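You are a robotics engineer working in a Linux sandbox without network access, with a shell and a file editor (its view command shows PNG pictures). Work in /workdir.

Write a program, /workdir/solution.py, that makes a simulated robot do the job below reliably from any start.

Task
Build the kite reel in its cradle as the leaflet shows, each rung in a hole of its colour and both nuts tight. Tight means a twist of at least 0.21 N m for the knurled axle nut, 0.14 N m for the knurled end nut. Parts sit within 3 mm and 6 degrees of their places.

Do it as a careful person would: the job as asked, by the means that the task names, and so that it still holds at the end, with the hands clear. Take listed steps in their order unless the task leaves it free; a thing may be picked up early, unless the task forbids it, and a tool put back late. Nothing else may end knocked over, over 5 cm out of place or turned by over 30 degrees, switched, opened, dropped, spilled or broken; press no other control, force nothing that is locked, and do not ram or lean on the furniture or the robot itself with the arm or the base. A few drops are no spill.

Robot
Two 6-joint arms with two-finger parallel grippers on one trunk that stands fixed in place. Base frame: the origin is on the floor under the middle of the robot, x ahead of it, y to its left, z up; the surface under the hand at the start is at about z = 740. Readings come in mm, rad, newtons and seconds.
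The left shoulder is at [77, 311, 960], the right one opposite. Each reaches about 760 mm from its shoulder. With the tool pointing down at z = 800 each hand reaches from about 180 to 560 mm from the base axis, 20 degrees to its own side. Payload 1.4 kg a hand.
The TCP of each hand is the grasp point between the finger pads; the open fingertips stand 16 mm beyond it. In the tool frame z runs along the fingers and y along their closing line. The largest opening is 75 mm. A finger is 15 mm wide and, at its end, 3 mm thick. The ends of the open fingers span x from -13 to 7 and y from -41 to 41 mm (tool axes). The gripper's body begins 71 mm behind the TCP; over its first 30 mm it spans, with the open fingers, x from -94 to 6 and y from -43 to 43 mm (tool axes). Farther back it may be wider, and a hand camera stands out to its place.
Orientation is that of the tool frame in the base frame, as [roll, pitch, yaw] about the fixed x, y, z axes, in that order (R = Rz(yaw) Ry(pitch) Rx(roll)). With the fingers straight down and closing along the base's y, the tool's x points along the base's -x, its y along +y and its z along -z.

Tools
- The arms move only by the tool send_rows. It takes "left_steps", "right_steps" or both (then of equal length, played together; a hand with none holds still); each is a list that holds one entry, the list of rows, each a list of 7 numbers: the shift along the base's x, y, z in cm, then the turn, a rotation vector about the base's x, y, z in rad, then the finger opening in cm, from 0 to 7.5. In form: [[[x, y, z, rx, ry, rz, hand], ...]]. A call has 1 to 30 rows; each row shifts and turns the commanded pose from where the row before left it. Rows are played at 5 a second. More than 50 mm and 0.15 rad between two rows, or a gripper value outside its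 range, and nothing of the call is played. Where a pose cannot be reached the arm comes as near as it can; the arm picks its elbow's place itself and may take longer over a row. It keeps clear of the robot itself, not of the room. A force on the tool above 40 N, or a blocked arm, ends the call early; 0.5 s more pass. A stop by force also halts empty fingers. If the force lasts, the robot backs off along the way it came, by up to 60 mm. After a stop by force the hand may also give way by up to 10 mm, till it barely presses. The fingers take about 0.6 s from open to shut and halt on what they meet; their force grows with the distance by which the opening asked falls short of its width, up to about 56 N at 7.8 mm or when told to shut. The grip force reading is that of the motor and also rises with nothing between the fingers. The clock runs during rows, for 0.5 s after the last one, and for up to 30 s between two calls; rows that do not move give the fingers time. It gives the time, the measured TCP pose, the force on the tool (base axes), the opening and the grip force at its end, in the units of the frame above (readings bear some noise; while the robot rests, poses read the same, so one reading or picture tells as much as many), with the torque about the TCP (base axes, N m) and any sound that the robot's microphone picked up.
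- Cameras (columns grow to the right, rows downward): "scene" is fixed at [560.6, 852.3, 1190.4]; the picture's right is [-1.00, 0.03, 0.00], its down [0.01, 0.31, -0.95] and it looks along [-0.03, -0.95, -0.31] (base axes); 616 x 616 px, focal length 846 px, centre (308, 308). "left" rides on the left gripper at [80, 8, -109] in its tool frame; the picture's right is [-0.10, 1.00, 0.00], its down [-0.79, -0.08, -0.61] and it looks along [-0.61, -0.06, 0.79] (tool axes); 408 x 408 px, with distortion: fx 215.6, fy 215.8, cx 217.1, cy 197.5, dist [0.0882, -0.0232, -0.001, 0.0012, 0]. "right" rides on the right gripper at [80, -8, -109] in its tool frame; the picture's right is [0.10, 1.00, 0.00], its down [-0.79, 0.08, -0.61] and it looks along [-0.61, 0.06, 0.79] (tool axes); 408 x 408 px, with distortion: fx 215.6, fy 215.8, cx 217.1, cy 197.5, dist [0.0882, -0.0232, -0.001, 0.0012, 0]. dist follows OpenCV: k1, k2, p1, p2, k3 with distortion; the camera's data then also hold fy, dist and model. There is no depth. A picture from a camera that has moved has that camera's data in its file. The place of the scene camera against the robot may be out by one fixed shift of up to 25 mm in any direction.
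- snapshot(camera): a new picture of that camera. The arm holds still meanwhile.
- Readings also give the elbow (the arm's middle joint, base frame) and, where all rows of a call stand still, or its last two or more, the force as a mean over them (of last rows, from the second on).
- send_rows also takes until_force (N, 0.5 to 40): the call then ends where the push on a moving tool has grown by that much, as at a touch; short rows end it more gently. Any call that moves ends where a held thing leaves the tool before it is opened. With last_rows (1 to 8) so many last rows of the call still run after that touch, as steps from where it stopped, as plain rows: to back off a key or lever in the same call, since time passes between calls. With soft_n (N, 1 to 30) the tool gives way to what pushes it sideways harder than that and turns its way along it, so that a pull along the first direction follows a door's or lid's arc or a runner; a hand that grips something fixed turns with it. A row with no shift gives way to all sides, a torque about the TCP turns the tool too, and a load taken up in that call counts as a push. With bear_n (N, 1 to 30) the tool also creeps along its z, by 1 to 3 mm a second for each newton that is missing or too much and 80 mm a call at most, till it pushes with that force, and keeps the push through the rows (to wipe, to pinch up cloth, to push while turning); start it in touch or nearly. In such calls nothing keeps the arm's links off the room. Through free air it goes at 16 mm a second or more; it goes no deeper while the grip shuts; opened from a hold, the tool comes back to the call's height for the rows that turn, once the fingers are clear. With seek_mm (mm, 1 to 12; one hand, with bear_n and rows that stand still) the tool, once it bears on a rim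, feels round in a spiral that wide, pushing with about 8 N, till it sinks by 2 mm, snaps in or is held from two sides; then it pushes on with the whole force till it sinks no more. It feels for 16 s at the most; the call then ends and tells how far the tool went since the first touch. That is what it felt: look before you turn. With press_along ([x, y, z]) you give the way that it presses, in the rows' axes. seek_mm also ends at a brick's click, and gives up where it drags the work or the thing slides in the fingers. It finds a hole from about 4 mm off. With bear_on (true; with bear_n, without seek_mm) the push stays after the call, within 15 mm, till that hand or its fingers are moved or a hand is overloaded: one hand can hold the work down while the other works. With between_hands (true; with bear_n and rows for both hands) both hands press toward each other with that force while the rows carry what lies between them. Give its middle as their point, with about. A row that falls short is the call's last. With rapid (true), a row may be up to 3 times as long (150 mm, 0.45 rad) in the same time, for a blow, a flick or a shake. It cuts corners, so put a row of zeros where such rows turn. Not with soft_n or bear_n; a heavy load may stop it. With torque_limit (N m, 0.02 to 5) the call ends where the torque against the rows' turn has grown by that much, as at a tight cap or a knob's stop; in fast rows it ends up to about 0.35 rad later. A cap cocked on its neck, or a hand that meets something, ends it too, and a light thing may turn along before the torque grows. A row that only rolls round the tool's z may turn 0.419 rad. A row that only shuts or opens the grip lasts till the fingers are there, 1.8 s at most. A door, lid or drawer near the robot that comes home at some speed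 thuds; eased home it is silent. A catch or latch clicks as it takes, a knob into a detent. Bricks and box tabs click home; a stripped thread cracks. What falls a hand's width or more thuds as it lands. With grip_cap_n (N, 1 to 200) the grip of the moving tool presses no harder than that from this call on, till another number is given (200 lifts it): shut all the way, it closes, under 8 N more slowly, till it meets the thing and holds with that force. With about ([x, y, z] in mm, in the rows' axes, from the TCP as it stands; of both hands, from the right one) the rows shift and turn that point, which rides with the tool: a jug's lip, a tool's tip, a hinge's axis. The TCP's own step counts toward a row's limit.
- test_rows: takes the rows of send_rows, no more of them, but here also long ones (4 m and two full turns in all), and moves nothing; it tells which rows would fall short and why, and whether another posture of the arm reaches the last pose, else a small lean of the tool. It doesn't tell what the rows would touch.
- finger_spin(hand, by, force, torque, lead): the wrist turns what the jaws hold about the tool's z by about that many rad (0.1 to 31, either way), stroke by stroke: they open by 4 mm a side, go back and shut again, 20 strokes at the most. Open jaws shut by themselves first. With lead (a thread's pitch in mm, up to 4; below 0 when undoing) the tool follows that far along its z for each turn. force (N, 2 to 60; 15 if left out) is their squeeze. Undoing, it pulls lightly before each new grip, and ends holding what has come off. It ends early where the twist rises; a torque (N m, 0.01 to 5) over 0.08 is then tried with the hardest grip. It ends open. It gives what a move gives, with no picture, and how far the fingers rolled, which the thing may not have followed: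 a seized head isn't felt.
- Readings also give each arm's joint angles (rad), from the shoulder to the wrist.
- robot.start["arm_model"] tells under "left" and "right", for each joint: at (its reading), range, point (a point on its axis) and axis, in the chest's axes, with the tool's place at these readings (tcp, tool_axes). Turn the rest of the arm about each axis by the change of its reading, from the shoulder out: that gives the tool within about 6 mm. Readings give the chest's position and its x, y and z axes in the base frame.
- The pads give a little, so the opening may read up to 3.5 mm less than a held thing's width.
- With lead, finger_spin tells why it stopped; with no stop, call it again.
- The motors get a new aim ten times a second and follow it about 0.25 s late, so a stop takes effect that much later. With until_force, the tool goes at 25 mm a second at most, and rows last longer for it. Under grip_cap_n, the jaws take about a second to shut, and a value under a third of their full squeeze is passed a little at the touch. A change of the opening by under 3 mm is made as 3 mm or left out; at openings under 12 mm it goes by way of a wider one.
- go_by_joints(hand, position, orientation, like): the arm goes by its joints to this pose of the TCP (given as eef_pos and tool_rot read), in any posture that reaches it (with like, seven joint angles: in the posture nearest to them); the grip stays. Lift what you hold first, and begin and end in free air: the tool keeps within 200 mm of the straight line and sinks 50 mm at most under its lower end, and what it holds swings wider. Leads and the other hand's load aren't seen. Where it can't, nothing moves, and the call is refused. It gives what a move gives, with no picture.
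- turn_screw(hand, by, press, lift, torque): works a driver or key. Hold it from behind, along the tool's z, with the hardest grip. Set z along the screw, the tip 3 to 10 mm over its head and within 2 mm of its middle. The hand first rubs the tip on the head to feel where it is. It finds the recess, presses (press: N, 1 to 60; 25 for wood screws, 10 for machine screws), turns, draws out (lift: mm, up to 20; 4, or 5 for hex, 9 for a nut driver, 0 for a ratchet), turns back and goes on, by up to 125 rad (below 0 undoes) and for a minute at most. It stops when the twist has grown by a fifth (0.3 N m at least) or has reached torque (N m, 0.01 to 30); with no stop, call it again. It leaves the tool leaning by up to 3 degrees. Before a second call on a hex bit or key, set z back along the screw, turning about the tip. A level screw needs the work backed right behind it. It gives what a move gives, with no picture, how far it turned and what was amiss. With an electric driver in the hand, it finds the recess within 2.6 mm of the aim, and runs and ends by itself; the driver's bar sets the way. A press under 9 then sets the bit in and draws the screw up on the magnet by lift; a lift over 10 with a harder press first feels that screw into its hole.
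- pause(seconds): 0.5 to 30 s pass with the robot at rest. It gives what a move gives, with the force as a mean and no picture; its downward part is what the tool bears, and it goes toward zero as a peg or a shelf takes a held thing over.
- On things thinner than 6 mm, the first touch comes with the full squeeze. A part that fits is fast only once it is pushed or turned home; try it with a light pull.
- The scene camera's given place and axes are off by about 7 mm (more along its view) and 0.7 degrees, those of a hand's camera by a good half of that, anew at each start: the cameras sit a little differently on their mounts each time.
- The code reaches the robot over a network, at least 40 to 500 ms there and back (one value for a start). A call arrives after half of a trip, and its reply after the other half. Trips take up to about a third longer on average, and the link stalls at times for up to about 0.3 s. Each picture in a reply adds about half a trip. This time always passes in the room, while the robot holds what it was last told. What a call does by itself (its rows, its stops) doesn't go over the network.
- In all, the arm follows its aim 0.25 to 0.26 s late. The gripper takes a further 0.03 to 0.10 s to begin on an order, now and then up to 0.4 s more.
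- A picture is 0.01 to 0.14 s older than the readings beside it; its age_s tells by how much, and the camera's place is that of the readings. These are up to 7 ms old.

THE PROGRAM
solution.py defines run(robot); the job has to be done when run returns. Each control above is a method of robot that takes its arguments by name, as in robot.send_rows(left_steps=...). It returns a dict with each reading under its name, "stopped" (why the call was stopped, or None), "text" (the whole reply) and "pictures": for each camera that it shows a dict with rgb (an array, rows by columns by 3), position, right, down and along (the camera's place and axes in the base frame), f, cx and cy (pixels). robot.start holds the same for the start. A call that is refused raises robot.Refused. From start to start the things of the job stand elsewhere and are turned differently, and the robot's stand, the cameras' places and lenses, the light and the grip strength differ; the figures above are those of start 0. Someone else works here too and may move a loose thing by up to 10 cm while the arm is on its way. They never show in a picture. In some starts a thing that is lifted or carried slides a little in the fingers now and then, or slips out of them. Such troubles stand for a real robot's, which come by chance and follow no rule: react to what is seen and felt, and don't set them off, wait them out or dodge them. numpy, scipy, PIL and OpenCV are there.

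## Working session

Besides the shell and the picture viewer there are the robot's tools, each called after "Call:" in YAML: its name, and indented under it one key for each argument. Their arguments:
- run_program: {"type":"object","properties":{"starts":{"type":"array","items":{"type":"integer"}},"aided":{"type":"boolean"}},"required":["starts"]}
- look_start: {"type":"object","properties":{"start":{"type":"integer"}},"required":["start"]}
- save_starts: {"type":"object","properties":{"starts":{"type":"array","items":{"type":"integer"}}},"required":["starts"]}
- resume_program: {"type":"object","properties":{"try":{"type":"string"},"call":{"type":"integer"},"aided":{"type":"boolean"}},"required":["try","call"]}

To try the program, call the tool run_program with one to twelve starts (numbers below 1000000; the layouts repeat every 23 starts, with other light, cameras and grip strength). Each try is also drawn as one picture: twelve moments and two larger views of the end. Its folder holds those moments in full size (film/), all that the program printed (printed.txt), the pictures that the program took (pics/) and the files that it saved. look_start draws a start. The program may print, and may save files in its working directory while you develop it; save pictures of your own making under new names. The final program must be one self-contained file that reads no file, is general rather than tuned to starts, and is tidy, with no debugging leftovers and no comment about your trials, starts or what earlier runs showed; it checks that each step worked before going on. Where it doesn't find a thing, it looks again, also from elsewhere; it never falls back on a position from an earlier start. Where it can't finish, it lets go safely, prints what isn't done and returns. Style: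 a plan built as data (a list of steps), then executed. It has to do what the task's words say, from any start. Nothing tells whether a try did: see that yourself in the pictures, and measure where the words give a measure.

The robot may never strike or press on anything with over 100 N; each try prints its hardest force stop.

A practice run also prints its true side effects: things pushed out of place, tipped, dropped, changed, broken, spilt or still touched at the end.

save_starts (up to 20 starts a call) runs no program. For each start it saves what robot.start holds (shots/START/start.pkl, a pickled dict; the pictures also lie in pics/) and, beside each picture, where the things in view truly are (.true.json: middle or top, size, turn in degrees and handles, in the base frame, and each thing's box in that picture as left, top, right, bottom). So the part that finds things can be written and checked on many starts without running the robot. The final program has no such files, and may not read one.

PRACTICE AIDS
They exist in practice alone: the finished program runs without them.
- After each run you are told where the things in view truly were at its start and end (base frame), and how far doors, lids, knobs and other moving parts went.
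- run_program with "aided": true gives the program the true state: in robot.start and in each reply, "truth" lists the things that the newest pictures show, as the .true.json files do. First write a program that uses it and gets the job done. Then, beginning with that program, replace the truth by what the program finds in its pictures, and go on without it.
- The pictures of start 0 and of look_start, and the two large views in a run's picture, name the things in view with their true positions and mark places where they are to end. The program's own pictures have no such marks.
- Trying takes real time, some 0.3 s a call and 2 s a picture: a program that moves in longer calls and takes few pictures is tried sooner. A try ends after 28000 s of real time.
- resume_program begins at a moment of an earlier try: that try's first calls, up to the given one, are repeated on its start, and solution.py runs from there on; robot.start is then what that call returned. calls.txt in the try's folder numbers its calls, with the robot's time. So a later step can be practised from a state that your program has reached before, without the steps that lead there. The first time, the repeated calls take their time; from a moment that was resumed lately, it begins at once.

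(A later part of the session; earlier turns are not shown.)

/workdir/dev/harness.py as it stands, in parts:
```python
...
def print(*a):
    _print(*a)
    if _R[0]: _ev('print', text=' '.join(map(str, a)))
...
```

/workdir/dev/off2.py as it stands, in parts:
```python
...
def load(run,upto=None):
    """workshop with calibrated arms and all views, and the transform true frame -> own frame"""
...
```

```bash
cd /workdir && cat src/75_handling.py
```

```text
# ----------------------------------------------------------------------------
# Taking parts and putting them in
# ----------------------------------------------------------------------------
CLEAR_OF_ENTRY = 7.0
HOME = 1.1
# Ways in which a part may have slipped in the fingers: along the tool's x and z, and round the closing line.
SLIPS = [(0, 0, 0), (5, 3, 0), (-5, -3, 0), (9, 6, 0), (-10, -7, 0), (-3, 5, 0),
         *((x, z, swing) for x, z in ((0, 0), (4, 2.5)) for swing in (14, -14, 28, -28))]


def go_to(shop, arm, tool, without=None):
    q, possible = arm.model.solve(tool, spare=0.0)
    if not possible:
        raise Trouble(f"the {arm.hand} arm cannot reach that far")
    arm.travel(q, shop.cloud(arm, without))


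def recheck(shop, part, views, spread, anchored=True):
    """Corrects a part's pose by new views; false if it doesn't show there."""
    subject = Subject(part.kind.drums, part.pose, spread, shop.screens(part), (9,))
    fit_poses(views, [subject], anchored)
    there = agreement(subject) > 0.25
    part.pose = subject.pose if there else part.pose
    return there


def follow(shop, part, tool, views):
    """The tool's pose, shifted as far as the views correct the part's; None if they don't show it."""
    before, upright = place(part.pose), tilt_of(part.pose) < 0.1
    spread = leeway(2.5, 2.0, 0.5, 1.0 * (part.kind is CHEEK) + 1e-3) if upright else leeway(2.5, 2.5, 5)
    if not recheck(shop, part, views, spread):
        return None
    return shift(place(part.pose) - before) @ tool


def hover_over(shop, arm, part, tool):
    """Brings the hand near a part and looks; returns the view and the tool's corrected pose.

    A part that doesn't show is lost, unless other views have found it there again since."""
    shop.park(shop.other(arm))
    go_to(shop, arm, drawn(tool, *HOVER), part)
    view = arm.look()
    seen = follow(shop, part, tool, [view])
    if seen is None and not any(norm(spot - place(part.pose)) < 4 for spot in shop.unseen):
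        shop.unseen.append(place(part.pose))
        raise Lost(f"the {part.kind.name} is no longer where it was")
    return view, tool if seen is None else seen


def squared(grasp):
    """The grasp that a part comes to when flat pads close on it."""
    swing = nudge(np.r_[0, 0, 0, np.cross(grasp[:3, 2], unit(grasp[:3, 2] * [1, 0, 1]))])
    return shift(place(grasp)) @ swing @ shift(-place(grasp)) @ grasp


def close_on(shop, choice, first, tool, fussy):
    """Brings the fingers from above round a part, looking again, and shuts them. A thin or lying part is pinched on its bed."""
    arm, part, kind = choice.arm, choice.part, choice.part.kind
    for _ in range(3):
        reached = arm.model.solve(way_in(tool), spare=1.0)[1].all()
        if fussy and (not reached or norm(rotation_between(tool, part.pose @ choice.grip)) > rad(9)):
            raise Unhandy(f"the grip does not suit the {kind.name} as it lies")
        arm.sync()
        arm.slide(drawn(tool, 0, 8))
        arm.settle(tool, step=6, within=1.2)
        seen = follow(shop, part, tool, [arm.look(), first])
        tool = tool if seen is None else seen
        if seen is None or norm((place(arm.tool) - place(tool)) * [1, 1, 0.7]) < 2.0:
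            break
    if kind.thin and not release_height(kind, choice.grip) or kind in RUNGS.values() and on_its_side(part.pose):
        arm.slide(drawn(arm.aimed, 0, -3.5), hold=1)
    arm.set_fingers(0, grip_cap_n=kind.squeeze)
    if not -4.0 < arm.gap - kind.width < 3.0:
        raise Lost(f"the fingers did not close on the {kind.name}")
    if fussy and over(arm.tool, tool) > 3.5 + kind.height / 12:
        raise Unhandy(f"the fingers closed too high on the {kind.name}")


def take(shop, choice):
    """Grips a part and lifts it. A grip that turns out poor is given up, unless it is tried again for want of a better."""
    arm, part, planned = choice.arm, choice.part, choice.part.pose @ choice.grip
    arm.set_fingers(choice.opening)
    first, tool = hover_over(shop, arm, part, planned)
    shop.tried.append(planned)
    try:
        close_on(shop, choice, first, tool, fussy=repeats(shop, planned) == 1)
    except Trouble:
        bedded(part)
        arm.set_fingers(choice.opening)
        arm.slide(drawn(tool, *HOVER), hold=1)
        raise
    part.pose = part.pose @ turn(X, np.pi * (choice.grip[2, 0] > 0))
    grasp = inverse(arm.tool) @ part.pose
    arm.load, arm.grasp = part, grasp if part.kind.thin else squared(grasp)
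    arm.grasp[1, 3] = 0.0
    arm.slide(drawn(arm.aimed, 0, 32), step=7)


def drag(shop, way):
    """Pulls a flat part along, under the shut fingertips or with the foot of the load."""
    arm, part = way.arm, way.part
    arm.set_fingers(0)
    tools = hover_over(shop, arm, part, way.tools[0])[1] @ inverse(way.tools[0]) @ way.tools
    for height in (20, 0) if arm.load else (6,):
        arm.settle(drawn(tools[0], 0, height), within=1.5)
    part.pose = shift(way.pull) @ part.pose
    poses = [arm.aimed, *drawn(tools, 0, 0 if arm.load else -9)]
    arm.play(arm.model.solve(np.vstack([line(a, b, 7) for a, b in zip(poses, poses[1:])]))[0], hold=1)
    arm.slide(drawn(arm.aimed, 0, 35), hold=1)


def watch(shop, arm, mark):
    """Brings the other arm's camera to see the load and the mark under it, across this arm's line of sight."""
    watcher, kind = shop.other(arm), arm.load.kind
    skin = kind.skin[kind.skin[:, 2] < 25 - kind.height / 2]
    rim = skin[norm(skin[:, :2], axis=1) > 0.55 * min(kind.drums[0].radius, 16)]
    rim = carry(arm.tool @ arm.grasp, rim[::1 + len(rim) // 25])
    below = mark + circle(6, count=6)
    middle = (mark + place(arm.tool @ arm.grasp)) / 2
    watcher.set_fingers(0)
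    q = watcher.viewpoints(middle + np.r_[np.eye(3), -np.eye(3)] * max(35, kind.radius), (160, 340),
                           rad([-22 if kind.thin else 10, 48 if kind is CHEEK else 35]), watcher.bearing(mark) + rad([-70, 70]), roll=0.3, count=9000)
    eyes = place(watcher.model.tool(q) @ watcher.model.mount)
    screens = [solid.at(arm.tool) for solid in hand_solids(arm.hand, arm.gap)] + shop.screens()[:-1]
    screens = [solid for solid in screens if solid.distance(mark) < 150]
    seen = [1 - np.mean([np.any([solid.hides(eyes, point, 1.0) for solid in screens], 0) for point in points], 0) for points in (rim, below)]
    rays, own = unit((eyes - mark) * [1, 1, 0]), unit((place(arm.tool @ arm.model.mount) - mark) * [1, 1, 0])
    merit = seen[0] * (seen[1] + 0.1) * np.abs(np.cross(rays, own)[:, 2]) / norm(eyes - mark, axis=1)
    merit *= np.minimum(unit(eyes - mark)[:, 2], 0.55) if kind is CHEEK else 1
    cloud = shop.cloud(watcher)
    for batch in np.array_split(q[np.argsort(-merit)], len(q) // 100 + 1) if len(q) else ():
        free = batch[watcher.clearance(batch, cloud) > 27]
        if len(free):
            return watcher.travel(free[0], cloud)
    raise Trouble(f"the {watcher.hand} camera finds no place to watch from")


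def seated(arm, seat):
    """The tool's pose, near its present one, that stands the load upright on the seat."""
    kind, held = arm.load.kind, arm.tool @ arm.grasp
    swing = np.cross(held[:3, 2], [0, 0, 1])
    swing = unit(swing) * max(tilt_of(held) - rad(1.2), 0)
    swing[2] = ((yaw_of(seat) - yaw_of(held) + np.pi / 8) % (np.pi / 4) - np.pi / 8) * (kind is CHEEK)
    tool, foot = nudge(np.r_[0, 0, 0, swing]) @ arm.tool, shift(0, 0, -kind.height / 2)
    return shift(place(seat @ foot) - place(tool @ arm.grasp @ foot)) @ tool


def pad_axes(arm):
    """In the load's frame, the turn about its axis that brings its y onto the fingers' closing line."""
    return turn(Z, np.arctan2(-arm.grasp[1, 0], arm.grasp[1, 1]))


def play_in_hand(arm):
    """A gripped part may slide along the pads and swing about their closing line, but hardly across them."""
    return np.kron(np.eye(2), pad_axes(arm)[:3, :3]) @ np.diag([2.5, 0.35, 2.0, *rad([1.2, 3, 2 * (arm.load.kind is CHEEK) + 1e-3])])


def locate_load(shop, arm, seat, views):
    """Corrects the grasp by what the views show of the load; returns the seat's pose as they see it."""
    kind, middle, fits = arm.load.kind, place(arm.grasp), []
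    screens = views[0].own_hand + (shop.screens() if seat.marks is RINGS else [])
    for x, z, swing in SLIPS:
        grasp = shift(middle * [1, 0, 1] + [x, 0, z]) @ turn(Y, rad(swing)) @ shift(-middle) @ arm.grasp
        held = Subject(kind.drums, arm.tool @ grasp, play_in_hand(arm), screens, (0 if kind.thin else 9, 9))
        marks = Subject(seat.marks, shop.disc, leeway(2.5, 1.0, 0.1, 2) if seat.marks is RINGS else leeway(3, 0.5, 0.1), screens, (9,))
        fit_poses(views, [held, marks])
        fits.append((agreement(held), held.pose, marks.pose))
        if fits[0][0] > (0.68 if kind.thin else 0.52):
            break
    score, held, reel = max(fits, key=lambda fit: fit[0] + 0.1 * (fit is fits[0]))
    if score < 0.2:
        raise Trouble(f"the {kind.name} does not show in the fingers")
    arm.grasp = inverse(arm.tool) @ held
    return reel @ inverse(shop.disc) @ seat.pose


def line_up(shop, arm, seat, offset):
    """Hovers the load over its entry as both cameras see it; returns the seat's pose as they see it."""
    for _ in range(4):
        pose = shift(offset) @ locate_load(shop, arm, seat, [arm.look(), shop.other(arm).look()])
        entry = drawn(seated(arm, pose), 0, seat.rise)
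        if tilt_of(arm.tool @ arm.grasp) > rad(11):
            raise Trouble(f"the {arm.load.kind.name} has swung in the fingers")
        near = norm((place(entry) - place(arm.tool))[:2]) < 3 and norm(rotation_between(entry, arm.tool)) < rad(2.5)
        arm.sync()
        arm.slide(drawn(entry, 0, CLEAR_OF_ENTRY + 3), step=6)
        arm.sync()
        arm.slide(drawn(entry, 0, CLEAR_OF_ENTRY - 3 * near), step=4, hold=1)
        if near:
            break
    arm.sync()
    return pose


def lower(arm, goal, snags):
    """Lowers the load toward the goal till it catches, gently past the snags; returns how far short it stays."""
    stops = np.r_[np.subtract(snags, 4), np.subtract(snags, 8), -3]
    while (left := over(arm.tool, goal)) > HOME:
        height = over(arm.aimed, goal)
        if left - height > (2.8 if np.abs(stops - height).min() < 3 else 4.5):
            break
        arm.slide(drawn(goal, 0, max(height - 16, -3, *stops[stops < height - 1.5])), step=6)
    return left


def stir(arm, size, press):
    """Presses the load down while circling it once and twisting it to and fro."""
    middle = drawn(arm.aimed, 0, over(arm.tool, arm.aimed) - press)
    axis, phase = shift(place(middle @ arm.grasp)), np.linspace(0, 2 * np.pi, 8)
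    ring = shift(size * np.cos(phase), size * np.sin(phase), 0) @ axis @ turn(Z, rad(1.5 * size) * np.sin(phase)) @ inverse(axis)
    arm.play(arm.model.solve(np.vstack([ring @ middle, [middle]]))[0])
    arm.slide(drawn(middle, 0, min(press - 2, over(arm.tool, middle))))


def work_in(arm, goal, snags):
    """Lowers the load and works it free where it catches; returns how far short of the goal it stays."""
    pin = arm.load.kind in RUNGS.values()
    left, sizes = lower(arm, goal, snags), [1.5] if pin else [1.5, 2.5]
    while left > HOME and sizes:
        size = sizes.pop(0)
        stir(arm, size, 4 + 2 * size * (left < snags[0] - 10))
        before, left = left, lower(arm, goal, snags)
        sizes = [1.5, 2.5] if left < before - 8 else sizes
    if pin and left > 2.5:
        arm.slide(drawn(arm.aimed, 0, over(arm.tool, arm.aimed) + 1.5))
        arm.feel_for_hole()
    return over(arm.tool, goal)


def is_home(shop, arm, seat, left, release):
    """Whether a load that stays that far short of its goal is in; the cameras judge where a catch feels much the same."""
    if seat.marks is AXLE or release > 0 or left > 8:
        return left <= (HOME if arm.load.kind is CHEEK else np.clip(seat.snags[-1] - release - 9, 3.5, 8))
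    arm.slide(drawn(arm.aimed, 0, max(over(arm.tool, arm.aimed) - 0.5, 0)), hold=1)
    pose = locate_load(shop, arm, seat, [arm.look(), shop.other(arm).look()])
    return over(arm.tool @ arm.grasp, pose) < min(3.2, 0.55 * seat.rise)


def let_go(arm, pose):
    """Opens the fingers on a part that rests at the pose, and draws them away."""
    part, arm.load = arm.load, None
    part.pose = pose
    arm.set_fingers(min(part.kind.width + 12, 75))
    arm.sync()
    arm.slide(drawn(arm.tool, *RETREAT), hold=1)
    return part


def insert(shop, arm, seat, tool):
    """Carries the load to its seat with the tool turned that way and works it in; returns its pose there."""
    kind = arm.load.kind
    hover = drawn(tool, 0, seat.rise + CLEAR_OF_ENTRY - release_height(kind, inverse(arm.grasp)))
    go_to(shop, arm, drawn(hover, 0, 10 if arm.model.solve(drawn(hover, 0, 10))[1] else 3))
    arm.slide(hover, step=4, hold=1)
    watch(shop, arm, place(seat.pose) + [0, 0, seat.rise - kind.height / 2])
    for offset in np.vstack([np.zeros((2, 3)), circle(1.3, count=3)]):
        pose = line_up(shop, arm, seat, offset)
        release = release_height(kind, inverse(arm.grasp))
        upright, snags = drawn(seated(arm, pose), 0, release), np.subtract(seat.snags, release)
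        for aside, spin in zip([np.zeros(3), *circle(1.2, count=5)[[0, 2, 4, 1, 3]]], rad([0, 1.5, -1.5, 3, -3, 0])):
            goal = shift(aside) @ pose @ turn(Z, spin) @ inverse(pose) @ upright
            left = work_in(arm, goal, snags)
            if is_home(shop, arm, seat, left, release):
                return seat.pose @ turn(Z, rotation_between(seat.pose, pose)[2])
            if left > snags[0] - 16:
                break
            arm.slide(drawn(goal, 0, left + 9), step=5)
        arm.slide(drawn(goal, 0, snags[0] + CLEAR_OF_ENTRY + 2), step=7, hold=1)
    raise Trouble(f"the {kind.name} does not go in")


def withdraw(arm, seat):
    """Draws a load that is on its way into the seat straight up and out."""
    away = place(arm.tool @ arm.grasp) - place(seat.pose)
    if norm(away[:2]) < 12 and away[2] < seat.rise + CLEAR_OF_ENTRY:
        arm.slide(drawn(arm.aimed, 0, seat.rise + CLEAR_OF_ENTRY + 2 - away[2]), step=7, hold=1)


def put(shop, arm, seat):
    """Puts the load in its seat and lets go. Where that fails, the hand comes again with another heading."""
    kind, steps = arm.load.kind, np.arange(len(HEADINGS))
    shunned = np.where(steps % (len(steps) // kind.turns) > 0, np.inf, 0)
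    for _ in range(3):
        tools, cost = seating_costs(arm, kind, inverse(arm.grasp), seat, shop.cloud(arm))
        best = (cost + shunned).argmin()
        if np.isinf(cost + shunned).all():
            break
        try:
            pose = insert(shop, arm, seat, tools[best])
        except Lost:
            raise
        except Trouble as trouble:
            print(f"Backing off, as {trouble}.")
        else:
            return let_go(arm, pose)
        withdraw(arm, seat)
        shop.park(shop.other(arm))
        shunned += np.maximum(20 - 3 * np.abs((steps - best + 36) % 72 - 36), 0)
    raise Trouble(f"the {kind.name} cannot be seated from this grip")


def sits(shop, part, views, sure=0.25):
    """Whether the views show the part upright at the height it should have. Notes how the reel has turned."""
    screens = shop.screens(part)
    seen = Subject(part.kind.drums, part.pose, leeway(1.5, 3, 2), screens)
    rings = Subject(RINGS, shop.disc, leeway(2, 1, 0.1, 2), screens)
    fit_poses(views, [seen, rings] if part.kind in RUNGS.values() else [seen], anchored=False)
    if part.kind in RUNGS.values() and agreement(rings) > 0.4:
        shop.disc = shop.disc @ turn(Z, rotation_between(shop.disc, rings.pose)[2])
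    return agreement(seen) > sure and abs(over(seen.pose, part.pose)) < 3.5 and tilt_of(seen.pose) < rad(7)


def centre_on(shop, arm, nut, stroke):
    """Brings the open fingers round a nut on the axle and finds its middle from both ends of the stroke."""
    middle, spread = len(stroke) // 2, leeway(3, 2.5, 0.3)
    go_to(shop, arm, drawn(nut.pose @ stroke[middle], *HOVER), nut)
    views = [arm.look()]
    if not recheck(shop, nut, views, spread):
        raise Lost(f"the {nut.kind.name} is not on the axle")
    arm.settle(nut.pose @ stroke[middle], step=8, within=1.5)
    for swing in (stroke[middle:], stroke[::-1]):
        arm.play(arm.model.solve(nut.pose @ swing[1:])[0], hold=1)
        views.append(arm.look())
    recheck(shop, nut, views, spread, anchored=False)
    nut.pose = shift(place(nut.pose)) @ turn(Z, yaw_of(nut.pose))
    arm.settle(nut.pose @ stroke[0], step=4, within=1.0, tries=2)


def wring(arm, nut, stroke, thread, firm):
    """Grips a nut anew and turns it, quickly over the whole stroke or firmly and slowly; true if it resists."""
    way = arm.model.solve(nut.pose @ stroke)[0]
    back = way[np.abs(way - arm.aim).sum(1).argmin()::-1]
    arm.play([arm.aim, *back, way[0]], [nut.kind.width + 11] * (len(back) + 1) + [0], grip_cap_n=thread.squeeze * (1 if firm else 0.66))
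    if abs(arm.gap - nut.kind.width) > 4:
        raise Lost(f"the fingers did not close on the {nut.kind.name}")
    angles = STROKE_STEP * (np.arange(1, 21) / 4 if firm else np.arange(1, len(stroke)))
    sunk = np.minimum(thread.pitch * angles / (2 * np.pi), max(nut.pose[2, 3] - DISC_TOP - thread.height, 0))
    tools = shift(0, 0, -sunk) @ nut.pose @ turn(Z, -angles) @ stroke[0]
    nut.pose = shift(0, 0, -sunk[-1]) @ nut.pose
    try:
        arm.play(arm.model.solve(tools)[0], torque_limit=thread.twist * (1 if firm else 0.72))
    except Stopped as stop:
        return "torque" in str(stop)
    return False


def tighten(shop, nut, thread):
    """Turns a nut down its thread till it resists three strokes in a row, the last two with the full twist."""
    floor = DISC_TOP + thread.height
    arm, stroke = choose_strokes(shop, nut, max(nut.pose[2, 3] - floor, 0))
    if arm is None:
        raise Trouble(f"no arm can turn the {nut.kind.name}")
    arm.set_fingers(nut.kind.width + 11)
    centre_on(shop, arm, nut, stroke)
    turns = (1.2 * max(nut.pose[2, 3] - floor, 0) + 1.5) / thread.pitch
    resisted, strokes_left = 0, 2 * np.pi * turns / (STROKE_STEP * (len(stroke) - 1))
    try:
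        while resisted < 3 and strokes_left > -4:
            firm = resisted > 0 or strokes_left <= 0
            resisted = resisted + 1 if wring(arm, nut, stroke, thread, firm) else 0
            strokes_left -= (resisted == 0) * (0.4 if firm else 1)
    finally:
        arm.set_fingers(nut.kind.width + 11)
        arm.sync()
        arm.slide(drawn(arm.tool, *HOVER), hold=1)
    nut.pose[2, 3] = floor
    return resisted == 3 and sits(shop, nut, [arm.look()])


def bare_spots(shop, arm, radius, reach):
    """Bare spots of the bench for a part of that radius, the near and roomy ones within reach first, all some way apart."""
    spots, room = GRID[::3, ::3].reshape(-1, 3) * [1, 1, 0] + [0, 0, BENCH], shop.bench.room(shop.standing())[::3, ::3].ravel()
    out = norm((spots - place(arm.model.base))[:, :2], axis=1)
    remote = norm(spots - place(arm.tool), axis=1) + 3 * np.maximum(radius + 35 - room, 0) + 3 * np.maximum(out - reach, 0)
    remote[(room < radius + 8) | (norm((spots - place(shop.disc))[:, :2], axis=1) > 400)] = np.inf
    while np.isfinite(remote.min()):
        spot = spots[remote.argmin()]
        yield spot
        remote[norm(spots - spot, axis=1) < 30] = np.inf


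def set_down(shop, arm, suits=None):
    """Puts the load back, or else on a bare spot that suits.

    A rung, or a part that lay on its side, is laid across the arm's line, as only so can a hand take it and stand it up."""
    part, kind, cloud = arm.load, arm.load.kind, shop.cloud(arm)
    lay = kind in RUNGS.values() or on_its_side(part.pose)
    stance = turn(Y, np.pi / 2 * lay) @ inverse(pad_axes(arm))
    grip, middle = stance @ inverse(arm.grasp), lowest(kind, stance)
    drop = max(0, 2.5 - middle - carry(grip, np.vstack([s.corners for s in arm.solids()[:2]]))[:, 2].min())
    bare = bare_spots(shop, arm, max(kind.radius, lay * kind.height / 2), 430 if lay else 620)
    spots = ((spot + [0, 0, middle], drop) for spot in islice(bare, 25))
    if suits is None and not lay and tilt_of(part.pose) < 0.1:
        spots = chain([(place(part.pose), 1.0)], spots)
    for spot, drop in spots:
        tools = shift(spot + [0, 0, drop]) @ HEADINGS @ grip
        cost = strain(arm, way_down(tools, 10), cloud, kind.width + 12)
        cost += 40 * lay * (turn(Z, -arm.bearing(spot)) @ HEADINGS)[:, 0, 0] ** 2
        tool, pose = tools[cost.argmin()], shift(spot) @ HEADINGS[cost.argmin()] @ stance
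        if np.isfinite(cost.min()) and (suits is None or suits(pose)):
            go_to(shop, arm, drawn(tool, 0, 20))
            arm.settle(drawn(tool, 0, 10))
            lower(arm, tool, [4])
            return bedded(let_go(arm, pose))
    raise Trouble(f"there is no room to set the {kind.name} down")


def pull_near(shop, part, will_do):
    """Pulls a flat part to a pose that will do, as far as there is a way. A nut is raked, as it tips under the fingertips."""
    rake = None if part.kind.thin else choose_rake(shop, part, will_do)
    if rake:
        take(shop, rake)
    for _ in range(4):
        way = choose_drag(shop, part, [rake.arm] if rake else shop.arms, will_do)
        if way is None:
            break
        drag(shop, way)
        shop.find_again(part)
        if will_do(part.pose):
            break
    if rake:
        shop.find_again(set_down(shop, rake.arm))


def bring_near(shop, part, suits):
    """Carries a part to a pose that suits, if there is a way; a flat one that no hand can lift is pulled nearer first."""
    if part.kind.height < 20 and choose(shop, [part]) is None:
        pull_near(shop, part, lambda pose: handy(shop, part.kind, None, pose) or suits(pose))
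    choice = None if suits(part.pose) else choose(shop, [part])
    if choice:
        take(shop, choice)
        shop.find_again(set_down(shop, choice.arm, suits))
```

```bash
cd /workdir && ls runs/032_start172/pics | head -12; ls runs/032_start172/pics | tail -4; cat runs/032_start172/pics/100_*.json | head -c 900; echo; python - <<'E'
import re,glob,json,os
calls=[l.split() for l in open('runs/032_start172/calls.txt')]
snaps=[(int(c[0]),float(c[1])) for c in calls if c[3]=='snapshot']
print(len(calls),len(snaps))
fs=sorted(glob.glob('runs/032_start172/pics/*.json'))
fs=[f for f in fs if 'true' not in f]
print(len(fs))
E
```

```text
000_left.json
000_left.png
000_right.json
000_right.png
000_scene.json
000_scene.png
006_right.json
006_right.png
008_right.json
008_right.png
012_right.json
012_right.png
930_right.json
930_right.png
933_left.json
933_left.png

874 277
280cat: 'runs/032_start172/pics/100_*.json': No such file or directory
```

```bash
cd /workdir && cat src/50_arm.py; cat src/25_kinds.py
```

```text
# ----------------------------------------------------------------------------
# Moving an arm
# ----------------------------------------------------------------------------
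class Trouble(Exception):
    """A step did not go as it should."""


class Lost(Trouble):
    """A part is not where it was taken to be."""


class Unhandy(Trouble):
    """A part lies a little otherwise than was thought, so that the chosen grip won't do."""


class Stopped(Trouble):
    """The robot ended a move early."""


LINK_RADIUS = 42.0
ROOMY = 30.0
NOWHERE = np.empty((0, 6))
RANDOM = np.random.default_rng(0)


def line(first, last, step):
    """Poses along the straight way between two, the first left out."""
    swing = rotation_between(first, last)
    count = int(np.ceil(max(norm(place(last) - place(first)), 200 * norm(swing), 1e-6) / step))
    share = np.arange(1, count + 1)[:, None] / count
    poses = shift(place(first) + share * (place(last) - place(first)))
    poses[:, :3, :3] = Rotation.from_rotvec(share * swing).as_matrix() @ first[:3, :3]
    return poses


class Arm:
    """One arm, in true coordinates. What it carries is its load, at the pose grasp in the tool frame."""

    def __init__(self, robot, hand):
        self.robot, self.hand, self.model = robot, hand, ArmModel(hand)
        self.load, self.grasp = None, None
        self.slack = np.zeros(6)
        self.note(robot.start)
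        self.sync()
        self.opening = min(self.gap, 75.0)
        self.model.read_mount = inverse(self.read) @ camera_pose(robot.start["pictures"][hand])
        self.model.set(self.model.errors)

    def note(self, reply):
        self.read = shift(reply[self.hand + "_eef_pos"])
        self.read[:3, :3] = Rotation.from_euler("xyz", reply[self.hand + "_tool_rot"]).as_matrix()
        self.gap, self.squeeze = reply[self.hand + "_finger_gap"], reply[self.hand + "_finger_force"]
        self.moment = np.array(reply[self.hand + "_moment"], float)

    @property
    def q(self):
        return self.model.true_joints(self.read) + self.slack

    @property
    def tool(self):
        return self.model.tool(self.q)

    @property
    def aimed(self):
        return self.model.tool(self.aim)

    def sync(self):
        """Takes the aim to be where the tool is; only right while it presses on nothing."""
        self.aim, self.read_aim = self.q, self.read

    def bearing(self, points):
        away = np.asarray(points)[..., :2] - place(self.model.base)[:2]
        return np.arctan2(away[..., 1], away[..., 0])

    def posture(self, swing, reach, height, tilt):
        """Joint angles with the tool in line with the arm, from the arm's base."""
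        return joints(turn(Z, swing) @ shift(reach, 0, height) @ leaning(0, tilt))[0]

    def solids(self, gap=None):
        carried = self.load.solids(self.grasp) if self.load else []
        return hand_solids(self.hand, self.gap if gap is None else gap) + carried

    def bones(self, q):
        """Shoulder, elbow, forearm end and wrist."""
        frames = [self.model.base @ frame for frame in links(q)[:3]]
        return np.stack([0 * place(frames[0]) + place(self.model.base)] + [place(frame) for frame in frames], -2)

    def points(self, q=None):
        """The arm as an obstacle to the other one."""
        q = self.q if q is None else q
        bones = self.bones(q)
        spine = np.vstack([np.linspace(a, b, 8) for a, b in zip(bones, bones[1:])])
        skin = (spine[:, None] + LINK_RADIUS * np.r_[np.eye(3), -np.eye(3)]).reshape(-1, 3)
        corners = [(solid.corners[:, None] + solid.corners).reshape(-1, 3) / 2 for solid in self.solids()]
        return np.vstack([skin, carry(self.model.tool(q), np.unique(np.vstack(corners).round(-1), axis=0))])

    def clearance(self, q, cloud, solids=None):
        """For each set of joint angles, the least room between the arm and the cloud or the bench."""
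        solids = self.solids() if solids is None else solids
        q = np.atleast_2d(q)
        if not 0 < len(q) <= 200:
            return np.concatenate([[]] + [self.clearance(q[k:k + 200], cloud, solids) for k in range(0, len(q), 200)])
        tool = self.model.tool(q)
        corners = np.vstack([solid.corners for solid in solids])
        world = carry(tool, corners)
        room = np.minimum(world[..., 2].min(-1) - BENCH, ROOMY)
        near = cloud[((cloud > world.min((0, 1)) - ROOMY) & (cloud < world.max((0, 1)) + ROOMY)).all(-1)]
        local = carry(inverse(tool), near)
        pose, point = np.nonzero(((local > corners.min(0) - ROOMY) & (local < corners.max(0) + ROOMY)).all(-1))
        local = local[pose, point]
        for solid in solids:
            np.minimum.at(room, pose, solid.distance(local))
        tall = cloud[cloud[:, 2] > BENCH + 75][::2]
        bones = self.bones(q)
        for a, b in zip(bones.swapaxes(0, 1)[1:], bones.swapaxes(0, 1)[2:]) if len(tall) else ():
            away, along = tall - a[:, None], (b - a)[:, None]
            share = np.clip((away * along).sum(-1, keepdims=True) / (along**2).sum(-1, keepdims=True), 0, 1)
            room = np.minimum(room, norm(away - share * along, axis=-1).min(-1) - LINK_RADIUS)
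        return room

    def play(self, q, openings=None, hold=0, **options):
        """Sends the arm through these joint angles, from where it was last aimed."""
        q = np.reshape(q, (-1, 6))
        motor, swing, slack = q.copy(), self.aim[0], self.aim[0] - self.model.true_joints(self.read_aim)[0]
        for row in motor:
            if abs(row[0] - swing) > 0.3 * SWING_BACKLASH:
                swing, slack = row[0], -SWING_BACKLASH * np.sign(row[0] - swing)
            row[0] -= slack
        reads = [self.read_aim, *self.model.read_tool(motor)]
        rows = []
        for a, b, opening in zip(reads, reads[1:], openings or [self.opening] * len(q)):
            step = np.r_[(place(b) - place(a)) / 10, rotation_between(a, b)]
            count = int(max(norm(step[:3]) / 4.5, norm(step[3:]) / 0.14)) + 1
            self.opening = opening
            rows += [np.r_[step / count, opening / 10].tolist()] * count
        rows += [[0.0] * 6 + [self.opening / 10]] * hold
        swing, before = self.q[0], self.q[0] - self.slack[0]
        for first in range(0, len(rows), 30):
            reply = self.robot.send_rows(**{self.hand + "_steps": [rows[first:first + 30]]}, **options)
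            self.note(reply)
            stopped = reply["stopped"] or ("held back by its reach or by the other arm" if "out of reach" in reply["text"] else "")
            if stopped:
                break
        after = self.q[0] - self.slack[0]
        for angle in [a for a in motor[:, 0] if min(abs(a - before), abs(a - after)) > 2 * SWING_BACKLASH] + [after]:
            swing = np.clip(swing, angle - SWING_BACKLASH, angle + SWING_BACKLASH)
        self.slack = np.r_[swing - after, np.zeros(5)]
        self.aim, self.read_aim = q[-1] if len(q) else self.aim, reads[-1]
        if stopped:
            self.sync()
        if self.load and (self.gap < 0.5 * self.load.kind.width or "left the tool" in stopped):
            kind, self.load = self.load.kind, None
            self.set_fingers(min(kind.width + 12, 75))
            raise Lost(f"the {kind.name} slipped out of the fingers")
        if stopped:
            raise Stopped(f"the {self.hand} arm was {stopped.split(';')[0]}")

    def feel_for_hole(self):
        """Has the robot search round with the load, which bears on a rim, and push it in.

        Only a stop brings the robot's aim back to the tool, so a search that ends without one is followed by a touch."""
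        with suppress(Stopped):
            self.play(NOWHERE, hold=3, bear_n=5, seek_mm=4, press_along=[0, 0, -1])
            for _ in range(2):
                self.sync()
                self.play(self.model.solve(line(self.aimed, drawn(self.aimed, 0, -7.5), 2.5))[0], until_force=0.5)
        self.sync()

    def set_fingers(self, opening, **options):
        if opening != self.opening or options:
            self.opening = float(opening)
            self.play(NOWHERE, hold=1, **options)

    def slide(self, tool, step=12.0, hold=0):
        """A straight move of the aim."""
        q, possible = self.model.solve(line(self.aimed, tool, step), spare=-3.0)
        if not possible[-1]:
            raise Trouble(f"the {self.hand} arm cannot reach that far")
        self.play(q, hold=hold)

    def settle(self, tool, step=12.0, within=1.0, tries=3):
        """A straight move through free air that ends where the tool is measured to be there."""
        for _ in range(tries):
            self.sync()
            self.slide(tool, step, hold=1)
            if norm((place(self.tool) - place(tool)) * [1, 1, 0.7]) < within:
                break
        self.sync()

    def retreats(self, q):
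        """Postures beside, behind and above q, with the tool turned alike."""
        aside = np.vstack([circle(50, count=6), np.outer([0, -120, -230], [1, 0, 0])]) @ turn(Z, q[0])[:3, :3].T
        tools = shift(np.vstack([aside + [0, 0, up] for up in (25, 80, 160, 250)])) @ self.model.tool(q)
        vias, possible = self.model.solve(tools)
        return vias[possible & (place(tools)[:, 2] < BENCH + 380)]

    def between(self, a, b, step):
        """Joint angles from a to b, easing in and out."""
        length = max(norm(place(self.model.tool(a)) - place(self.model.tool(b))), 260 * np.abs(b - a).max())
        share = np.linspace(0, 1, int(1.4 * length / step) + 3)[1:, None]
        return a + (b - a) * share**2 * (3 - 2 * share)

    def route(self, goal, cloud, margin):
        """The shortest chain of postures to the goal that keeps the margin, or None."""
        ends = np.array([self.q, goal])
        vias = np.vstack([self.retreats(q) for q in ends] + [self.posture(q[0], 300, 90, 1.0)[None] for q in ends])
        nodes = np.vstack([ends, vias[self.clearance(vias, cloud) > 0.6 * margin]])
        spots, spare = place(self.model.tool(nodes)), self.clearance(ends, cloud)
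        cost = 80 + norm(spots[:, None] - spots, axis=-1) + 120 * norm(nodes[:, None] - nodes, axis=-1)
        checked = set()
        while True:
            total, before = dijkstra(cost, indices=1, return_predecessors=True)
            if np.isinf(total[0]):
                return None
            way = [0]
            while way[-1] != 1:
                way.append(before[way[-1]])
            fresh = [pair for pair in zip(way, way[1:]) if pair not in checked]
            if not fresh:
                return nodes[way]
            i, j = fresh[0]
            q = self.between(nodes[i], nodes[j], 16)
            gone = norm(place(self.model.tool(q))[:, None] - spots[:2], axis=-1)
            if np.any(self.clearance(q, cloud) < np.minimum(margin, (spare - 1.5 + 0.15 * gone).min(-1))):
                cost[i, j] = cost[j, i] = np.inf
            checked |= {(i, j), (j, i)}

    def back_out(self, cloud):
        """Draws the hand back or up, whichever way leaves it the most room."""
        self.sync()
        ways = [[drawn(self.tool, share * back, share * up) for share in np.linspace(0.2, 1, 5)] for back, up in ((55, 8), (35, 35), (0, 50))]
        q, possible = self.model.solve(np.array(ways), spare=-3.0)
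        if possible.all(1).any():
            self.play(max(q[possible.all(1)], key=lambda way: self.clearance(way, cloud).sum()), hold=1)

    def travel(self, goal, cloud, margin=20.0):
        way = self.route(goal, cloud, margin)
        way = self.route(goal, cloud, margin / 2.5) if way is None else way
        if way is None and self.clearance(self.q, cloud)[0] < margin / 2.5:
            self.back_out(cloud)
            way = self.route(goal, cloud, margin / 2.5)
        if way is None:
            raise Trouble(f"the {self.hand} arm has no clear way")
        self.sync()
        step = 32.0 if self.load else 44.0
        self.play(np.vstack([self.between(a, b, step) for a, b in zip(way, way[1:])]), hold=2)
        self.sync()
        if norm(place(self.tool) - place(self.model.tool(goal))) > 30:
            raise Stopped(f"the {self.hand} arm did not arrive")

    def look(self):
        picture = self.robot.snapshot(camera=self.hand)["pictures"][self.hand]
        return View(picture, self.model, self.hand, self.gap, self.slack)

    def viewpoints(self, points, distance, elevation, azimuth, roll=0.0, count=3000):
        """Joint angles from which the camera sees all the points. Each range is (low, high)."""
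        distance, elevation, azimuth, sway, dip, roll = (
            RANDOM.uniform(*span, count) for span in (distance, elevation, azimuth, (-0.7, 0.7), (0, 0.65), (-roll, roll)))
        ray = np.stack([np.cos(elevation) * np.cos(azimuth), np.cos(elevation) * np.sin(azimuth), -np.sin(elevation)], -1)
        tools = leaning(azimuth + sway, CAMERA_SQUINT + dip - elevation, roll)
        tools[:, :3, 3] = points.mean(0) - distance[:, None] * ray - place(tools @ self.model.mount)
        q, possible = self.model.solve(tools, spare=5.0)
        q, tools = q[possible], tools[possible]
        ahead = carry(inverse(tools @ self.model.mount), points)
        seen = (np.abs(ahead[..., :2]) < 0.72 * ahead[..., 2:]).all(-1)
        for solid in self.solids()[:3] + self.solids()[6:]:
            seen &= ~solid.hides(carry(inverse(tools), points), place(self.model.mount), 4.0)
        return q[seen.all(-1)]


@dataclass(eq=False)
class Kind:
    """A kind of part, about its middle, and the ways to grip it, the liked ones first.

    Tilts are the fingers' angle to the part's axis, bites how far they reach down from its top,
    and leads how far the axis lies ahead of the TCP."""
    name: str
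    drums: list
    width: float
    height: float
    rests: tuple
    squeeze: float
    tilts: tuple
    bites: tuple
    leads: tuple
    turns: int = 72
    reversible: bool = True

    def __post_init__(self):
        self.radius = max(drum.radius for drum in self.drums)
        self.paint, self.thin = self.drums[0].paint, self.height < 6
        self.skin = np.vstack([drum.skin() for drum in self.drums if drum.solid])


def bore(radius, z, centre=(0.0, 0.0, 0.0)):
    return Drum(radius, z, z, "dark", centre)


def rung(colour):
    drums = [Drum(6.9, -24.3, 24.3, colour), Drum(3.9, 24.3, 33, "pale"), Drum(3.9, -33, -24.3, "pale")]
    return Kind(colour + " rung", drums, 13.5, 67, (8,), 42, (58, 52, 64, 70), (29,), (2, 7, 11.5, 13))


def washer(name, drums, height, squeeze):
    return Kind(name, drums, 2 * drums[0].radius, height, (15, 8, 0), squeeze, (52, 56, 46, 60), (8, 5.5, height - 2), (7,))


RUNGS = {colour: rung(colour) for colour in ("red", "green")}
HUB = Kind("hub tube", [Drum(10.8, -24.6, 24.6, "pale")], 21.5, 50, (0, 8), 20, (59, 63, 67, 71), (29, 21, 14), (3, 7, 11))
CHEEK = Kind("top cheek", [Drum(15.4, -2, 11.3, "blue"), Drum(75, -11.5, -2, None), Drum(70.3, -2, -2, "blue"),
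                           *(bore(3.9, -2, hole) for hole in HOLES)],
             30.5, 23, (0,), 50, (56, 53, 59, 61), (9, 6.5), (6,), turns=8, reversible=False)
STEEL = washer("steel washer", [Drum(13.8, -1.3, 1.3, "steel"), bore(3.9, 1.3)], 4, 20)
NYLON = washer("nylon washer", [Drum(10.7, -1.7, 1.7, "nylon"), bore(3.1, 1.7), bore(3.1, -1.7)], 4, 16)
GUARD = washer("finger guard", [Drum(25.7, -2.3, 2.3, "yellow")], 5, 20)
SLEEVE = Kind("rubber sleeve", [Drum(13.6, -34.5, 34.5, "black")], 26.5, 70, (0, 8), 15,
              (60, 65, 70, 75), (45, 32, 21, 14), (4, 8, 12))
AXLE_NUT = Kind("axle nut", [Drum(14.6, -4.5, 6.2, "brass"), Drum(8.5, -7, -4.5, None), bore(4, 6.2)], 29, 14, (0, 8), 28,
                (52, 55, 46, 58), (10, 7.5, 5), (7,))
END_NUT = Kind("end nut", [Drum(13.5, -9, 7, "red")], 26.5, 19, (0, 8), 22, (52, 55, 46, 58), (15, 12, 9.5), (7,), reversible=False)
KIT = {CHEEK: 1, GUARD: 1, SLEEVE: 1, RUNGS["red"]: 4, RUNGS["green"]: 4, AXLE_NUT: 1, END_NUT: 1, HUB: 1, NYLON: 1, STEEL: 1}


@dataclass(eq=False)
class Part:
    """One part of the kit and where it was last seen."""
    kind: Kind
    pose: np.ndarray
    fitted: bool = False

    def solids(self, pose=None):
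        return [drum.solid.at(self.pose if pose is None else pose) for drum in self.kind.drums if drum.solid]

    def points(self):
        return carry(self.pose, self.kind.skin)
```

```bash
cd /workdir && cat > /tmp/c1.py <<'E'
import sys,glob,json,os,numpy as np,cv2
run=sys.argv[1]; t0=float(sys.argv[2]); t1=float(sys.argv[3])
calls=[l.split() for l in open(f'runs/{run}/calls.txt')]
snaps=[(int(c[0]),float(c[1])) for c in calls if c[3]=='snapshot']
fs=sorted(f for f in glob.glob(f'runs/{run}/pics/*.json') if 'true' not in f and not os.path.basename(f).startswith('000'))
fs.sort(key=lambda f:int(os.path.basename(f).split('_')[0]))
for (n,t),f in zip(snaps,fs):
    if t0<=t<=t1:
        d=json.load(open(f))
        p=d.get('position') or d.get('camera',{}).get('position')
        print(n,t,os.path.basename(f)[:-5],np.round(p).astype(int) if p else list(d))
E
python /tmp/c1.py 032_start172 380 1150
```

```text
187 387.0 220_right [ 492 -101 1027]
188 387.1 221_left [460 146 865]
192 403.0 226_right [ 573 -162  897]
195 414.5 229_left [552 234 919]
199 433.0 234_left [348 289 816]
202 436.0 237_left [376 284 774]
205 438.4 240_left [376 286 770]
211 456.1 247_left [640 168 834]
212 456.3 248_right [550 -79 853]
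215 463.4 251_left [638 173 838]
216 463.6 252_right [550 -79 853]
223 473.5 260_left [638 172 816]
224 473.7 261_right [550 -79 853]
227 477.0 264_left [621 222 842]
231 495.6 268_right [ 566 -155  912]
234 506.6 272_left [597 243 930]
238 518.1 276_left [354 300 847]
241 521.3 279_left [382 300 801]
244 523.8 282_left [382 300 798]
250 539.9 289_left [578 187 856]
251 540.1 290_right [460  -2 862]
254 546.2 293_left [576 194 856]
255 546.4 294_right [460  -2 861]
261 551.8 300_left [576 190 842]
262 552.0 301_right [460  -2 861]
265 555.5 304_left [544 229 874]
270 578.5 310_left [368 328 818]
273 581.6 313_left [398 332 773]
276 584.0 316_left [401 333 769]
283 611.6 324_left [527 -37 830]
284 611.8 325_right [ 606 -218  863]
287 614.1 328_left [523 -38 827]
288 614.3 329_right [ 606 -218  863]
298 624.9 339_left [527 -41 813]
299 625.1 340_right [ 607 -218  863]
301 627.0 342_left [523 -39 826]
302 627.2 343_right [ 607 -218  863]
314 656.7 356_left [531 -43 808]
315 657.0 357_right [ 607 -218  863]
317 659.0 359_left [520 -38 827]
318 659.1 360_right [ 607 -218  863]
321 662.0 363_left [527 -36 821]
322 662.1 364_right [ 607 -218  863]
329 668.3 372_left [529 -40 806]
330 668.5 373_right [ 607 -218  863]
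332 670.5 375_left [528 -39 822]
333 670.7 376_right [ 607 -218  863]
336 677.2 379_left [524 -39 824]
337 677.4 380_right [ 607 -218  863]
344 683.5 387_left [529 -38 806]
345 683.7 388_right [ 607 -218  863]
347 685.6 390_left [527 -36 820]
348 685.8 391_right [ 607 -218  863]
351 691.5 394_left [525 -41 822]
352 691.7 395_right [ 607 -218  863]
364 720.7 408_left [534 -46 795]
365 720.8 409_right [ 607 -218  863]
376 760.7 421_right [ 258 -298 1138]
378 762.9 423_right [ 308 -235 1123]
380 765.1 425_right [ 233 -205 1121]
382 767.7 427_right [ 361 -113 1085]
384 770.1 429_right [ 416 -209 1078]
386 772.4 431_right [ 411 -299 1086]
390 779.2 435_left [ 271  309 1126]
392 781.4 437_left [ 323  242 1113]
394 783.6 439_left [ 249  207 1111]
396 786.2 441_left [ 382  115 1083]
398 788.6 443_left [ 434  215 1076]
400 790.8 445_left [ 426  311 1082]
404 812.1 450_left [405 302 817]
407 815.2 453_left [435 302 773]
410 817.6 456_left [434 302 770]
417 844.2 463_left [526 -40 830]
418 844.3 464_right [ 672 -224  870]
421 846.7 467_left [522 -41 830]
422 846.9 468_right [ 672 -224  870]
434 876.3 481_left [530 -44 806]
435 876.4 482_right [ 672 -225  869]
437 882.2 484_left [519 -40 829]
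438 882.4 485_right [ 672 -225  869]
441 885.8 488_left [533 -39 806]
442 885.9 489_right [ 671 -225  869]
445 891.2 492_left [531 -41 807]
446 891.4 493_right [ 671 -225  869]
449 897.2 497_left [531 -34 804]
450 897.4 498_right [ 671 -225  869]
462 926.7 510_left [542 -45 782]
463 926.8 511_right [ 672 -225  869]
465 931.3 513_left [530 -38 800]
466 931.4 514_right [ 672 -225  869]
478 970.0 527_right [ 259 -297 1138]
480 972.2 529_right [ 308 -235 1123]
482 974.4 531_right [ 233 -206 1120]
484 977.0 533_right [ 361 -113 1086]
486 979.4 535_right [ 416 -209 1077]
488 981.8 537_right [ 412 -300 1084]
492 988.7 541_left [ 271  309 1124]
494 990.9 543_left [ 324  241 1114]
496 993.1 545_left [ 249  208 1110]
498 995.7 547_left [ 383  114 1083]
500 998.1 549_left [ 434  216 1077]
502 1000.3 551_left [ 426  311 1081]
506 1020.6 556_left [465  46 954]
509 1023.6 559_left [467  56 894]
512 1026.0 562_left [466  52 892]
520 1049.1 570_left [523 -38 820]
521 1049.2 571_right [ 616 -202  857]
524 1056.2 574_left [510 -46 843]
525 1056.4 576_right [ 617 -202  856]
528 1058.7 579_left [515 -43 838]
529 1058.8 580_right [ 617 -202  856]
541 1087.5 592_left [520 -46 813]
542 1087.7 593_right [ 617 -202  856]
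544 1089.8 595_left [511 -43 836]
545 1089.9 596_right [ 617 -202  856]
551 1113.0 603_left [514 -11 810]
552 1113.2 604_right [ 620 -160  846]
555 1115.6 607_left [515 -18 804]
556 1115.8 608_right [ 620 -159  846]
568 1148.2 620_left [524 -22 781]
569 1148.3 621_right [ 620 -160  846]
```

```bash
cd /workdir && cat > /tmp/c2.py <<'E'
import sys,glob,numpy as np,cv2
run=sys.argv[1]; ids=sys.argv[2].split(','); cols=int(sys.argv[3]) if len(sys.argv)>3 else 4
ims=[]
for i in ids:
    f=glob.glob(f'runs/{run}/pics/{int(i):03d}_*.png')[0]
    im=cv2.imread(f); 
    im=cv2.resize(im,(408,408))
    im=np.clip((im/255.)**0.75*255,0,255).astype(np.uint8)
    cv2.putText(im,f.split('/')[-1][:-4],(5,18),0,0.6,(0,255,255),2); ims.append(im)
while len(ims)%cols: ims.append(0*ims[0])
cv2.imwrite('/tmp/m.png',np.vstack([np.hstack(ims[k:k+cols]) for k in range(0,len(ims),cols)]))
E
python /tmp/c2.py 032_start172 324,325,328,329,339,340,342,343,356,357,363,364
```

```text
(no output)
```

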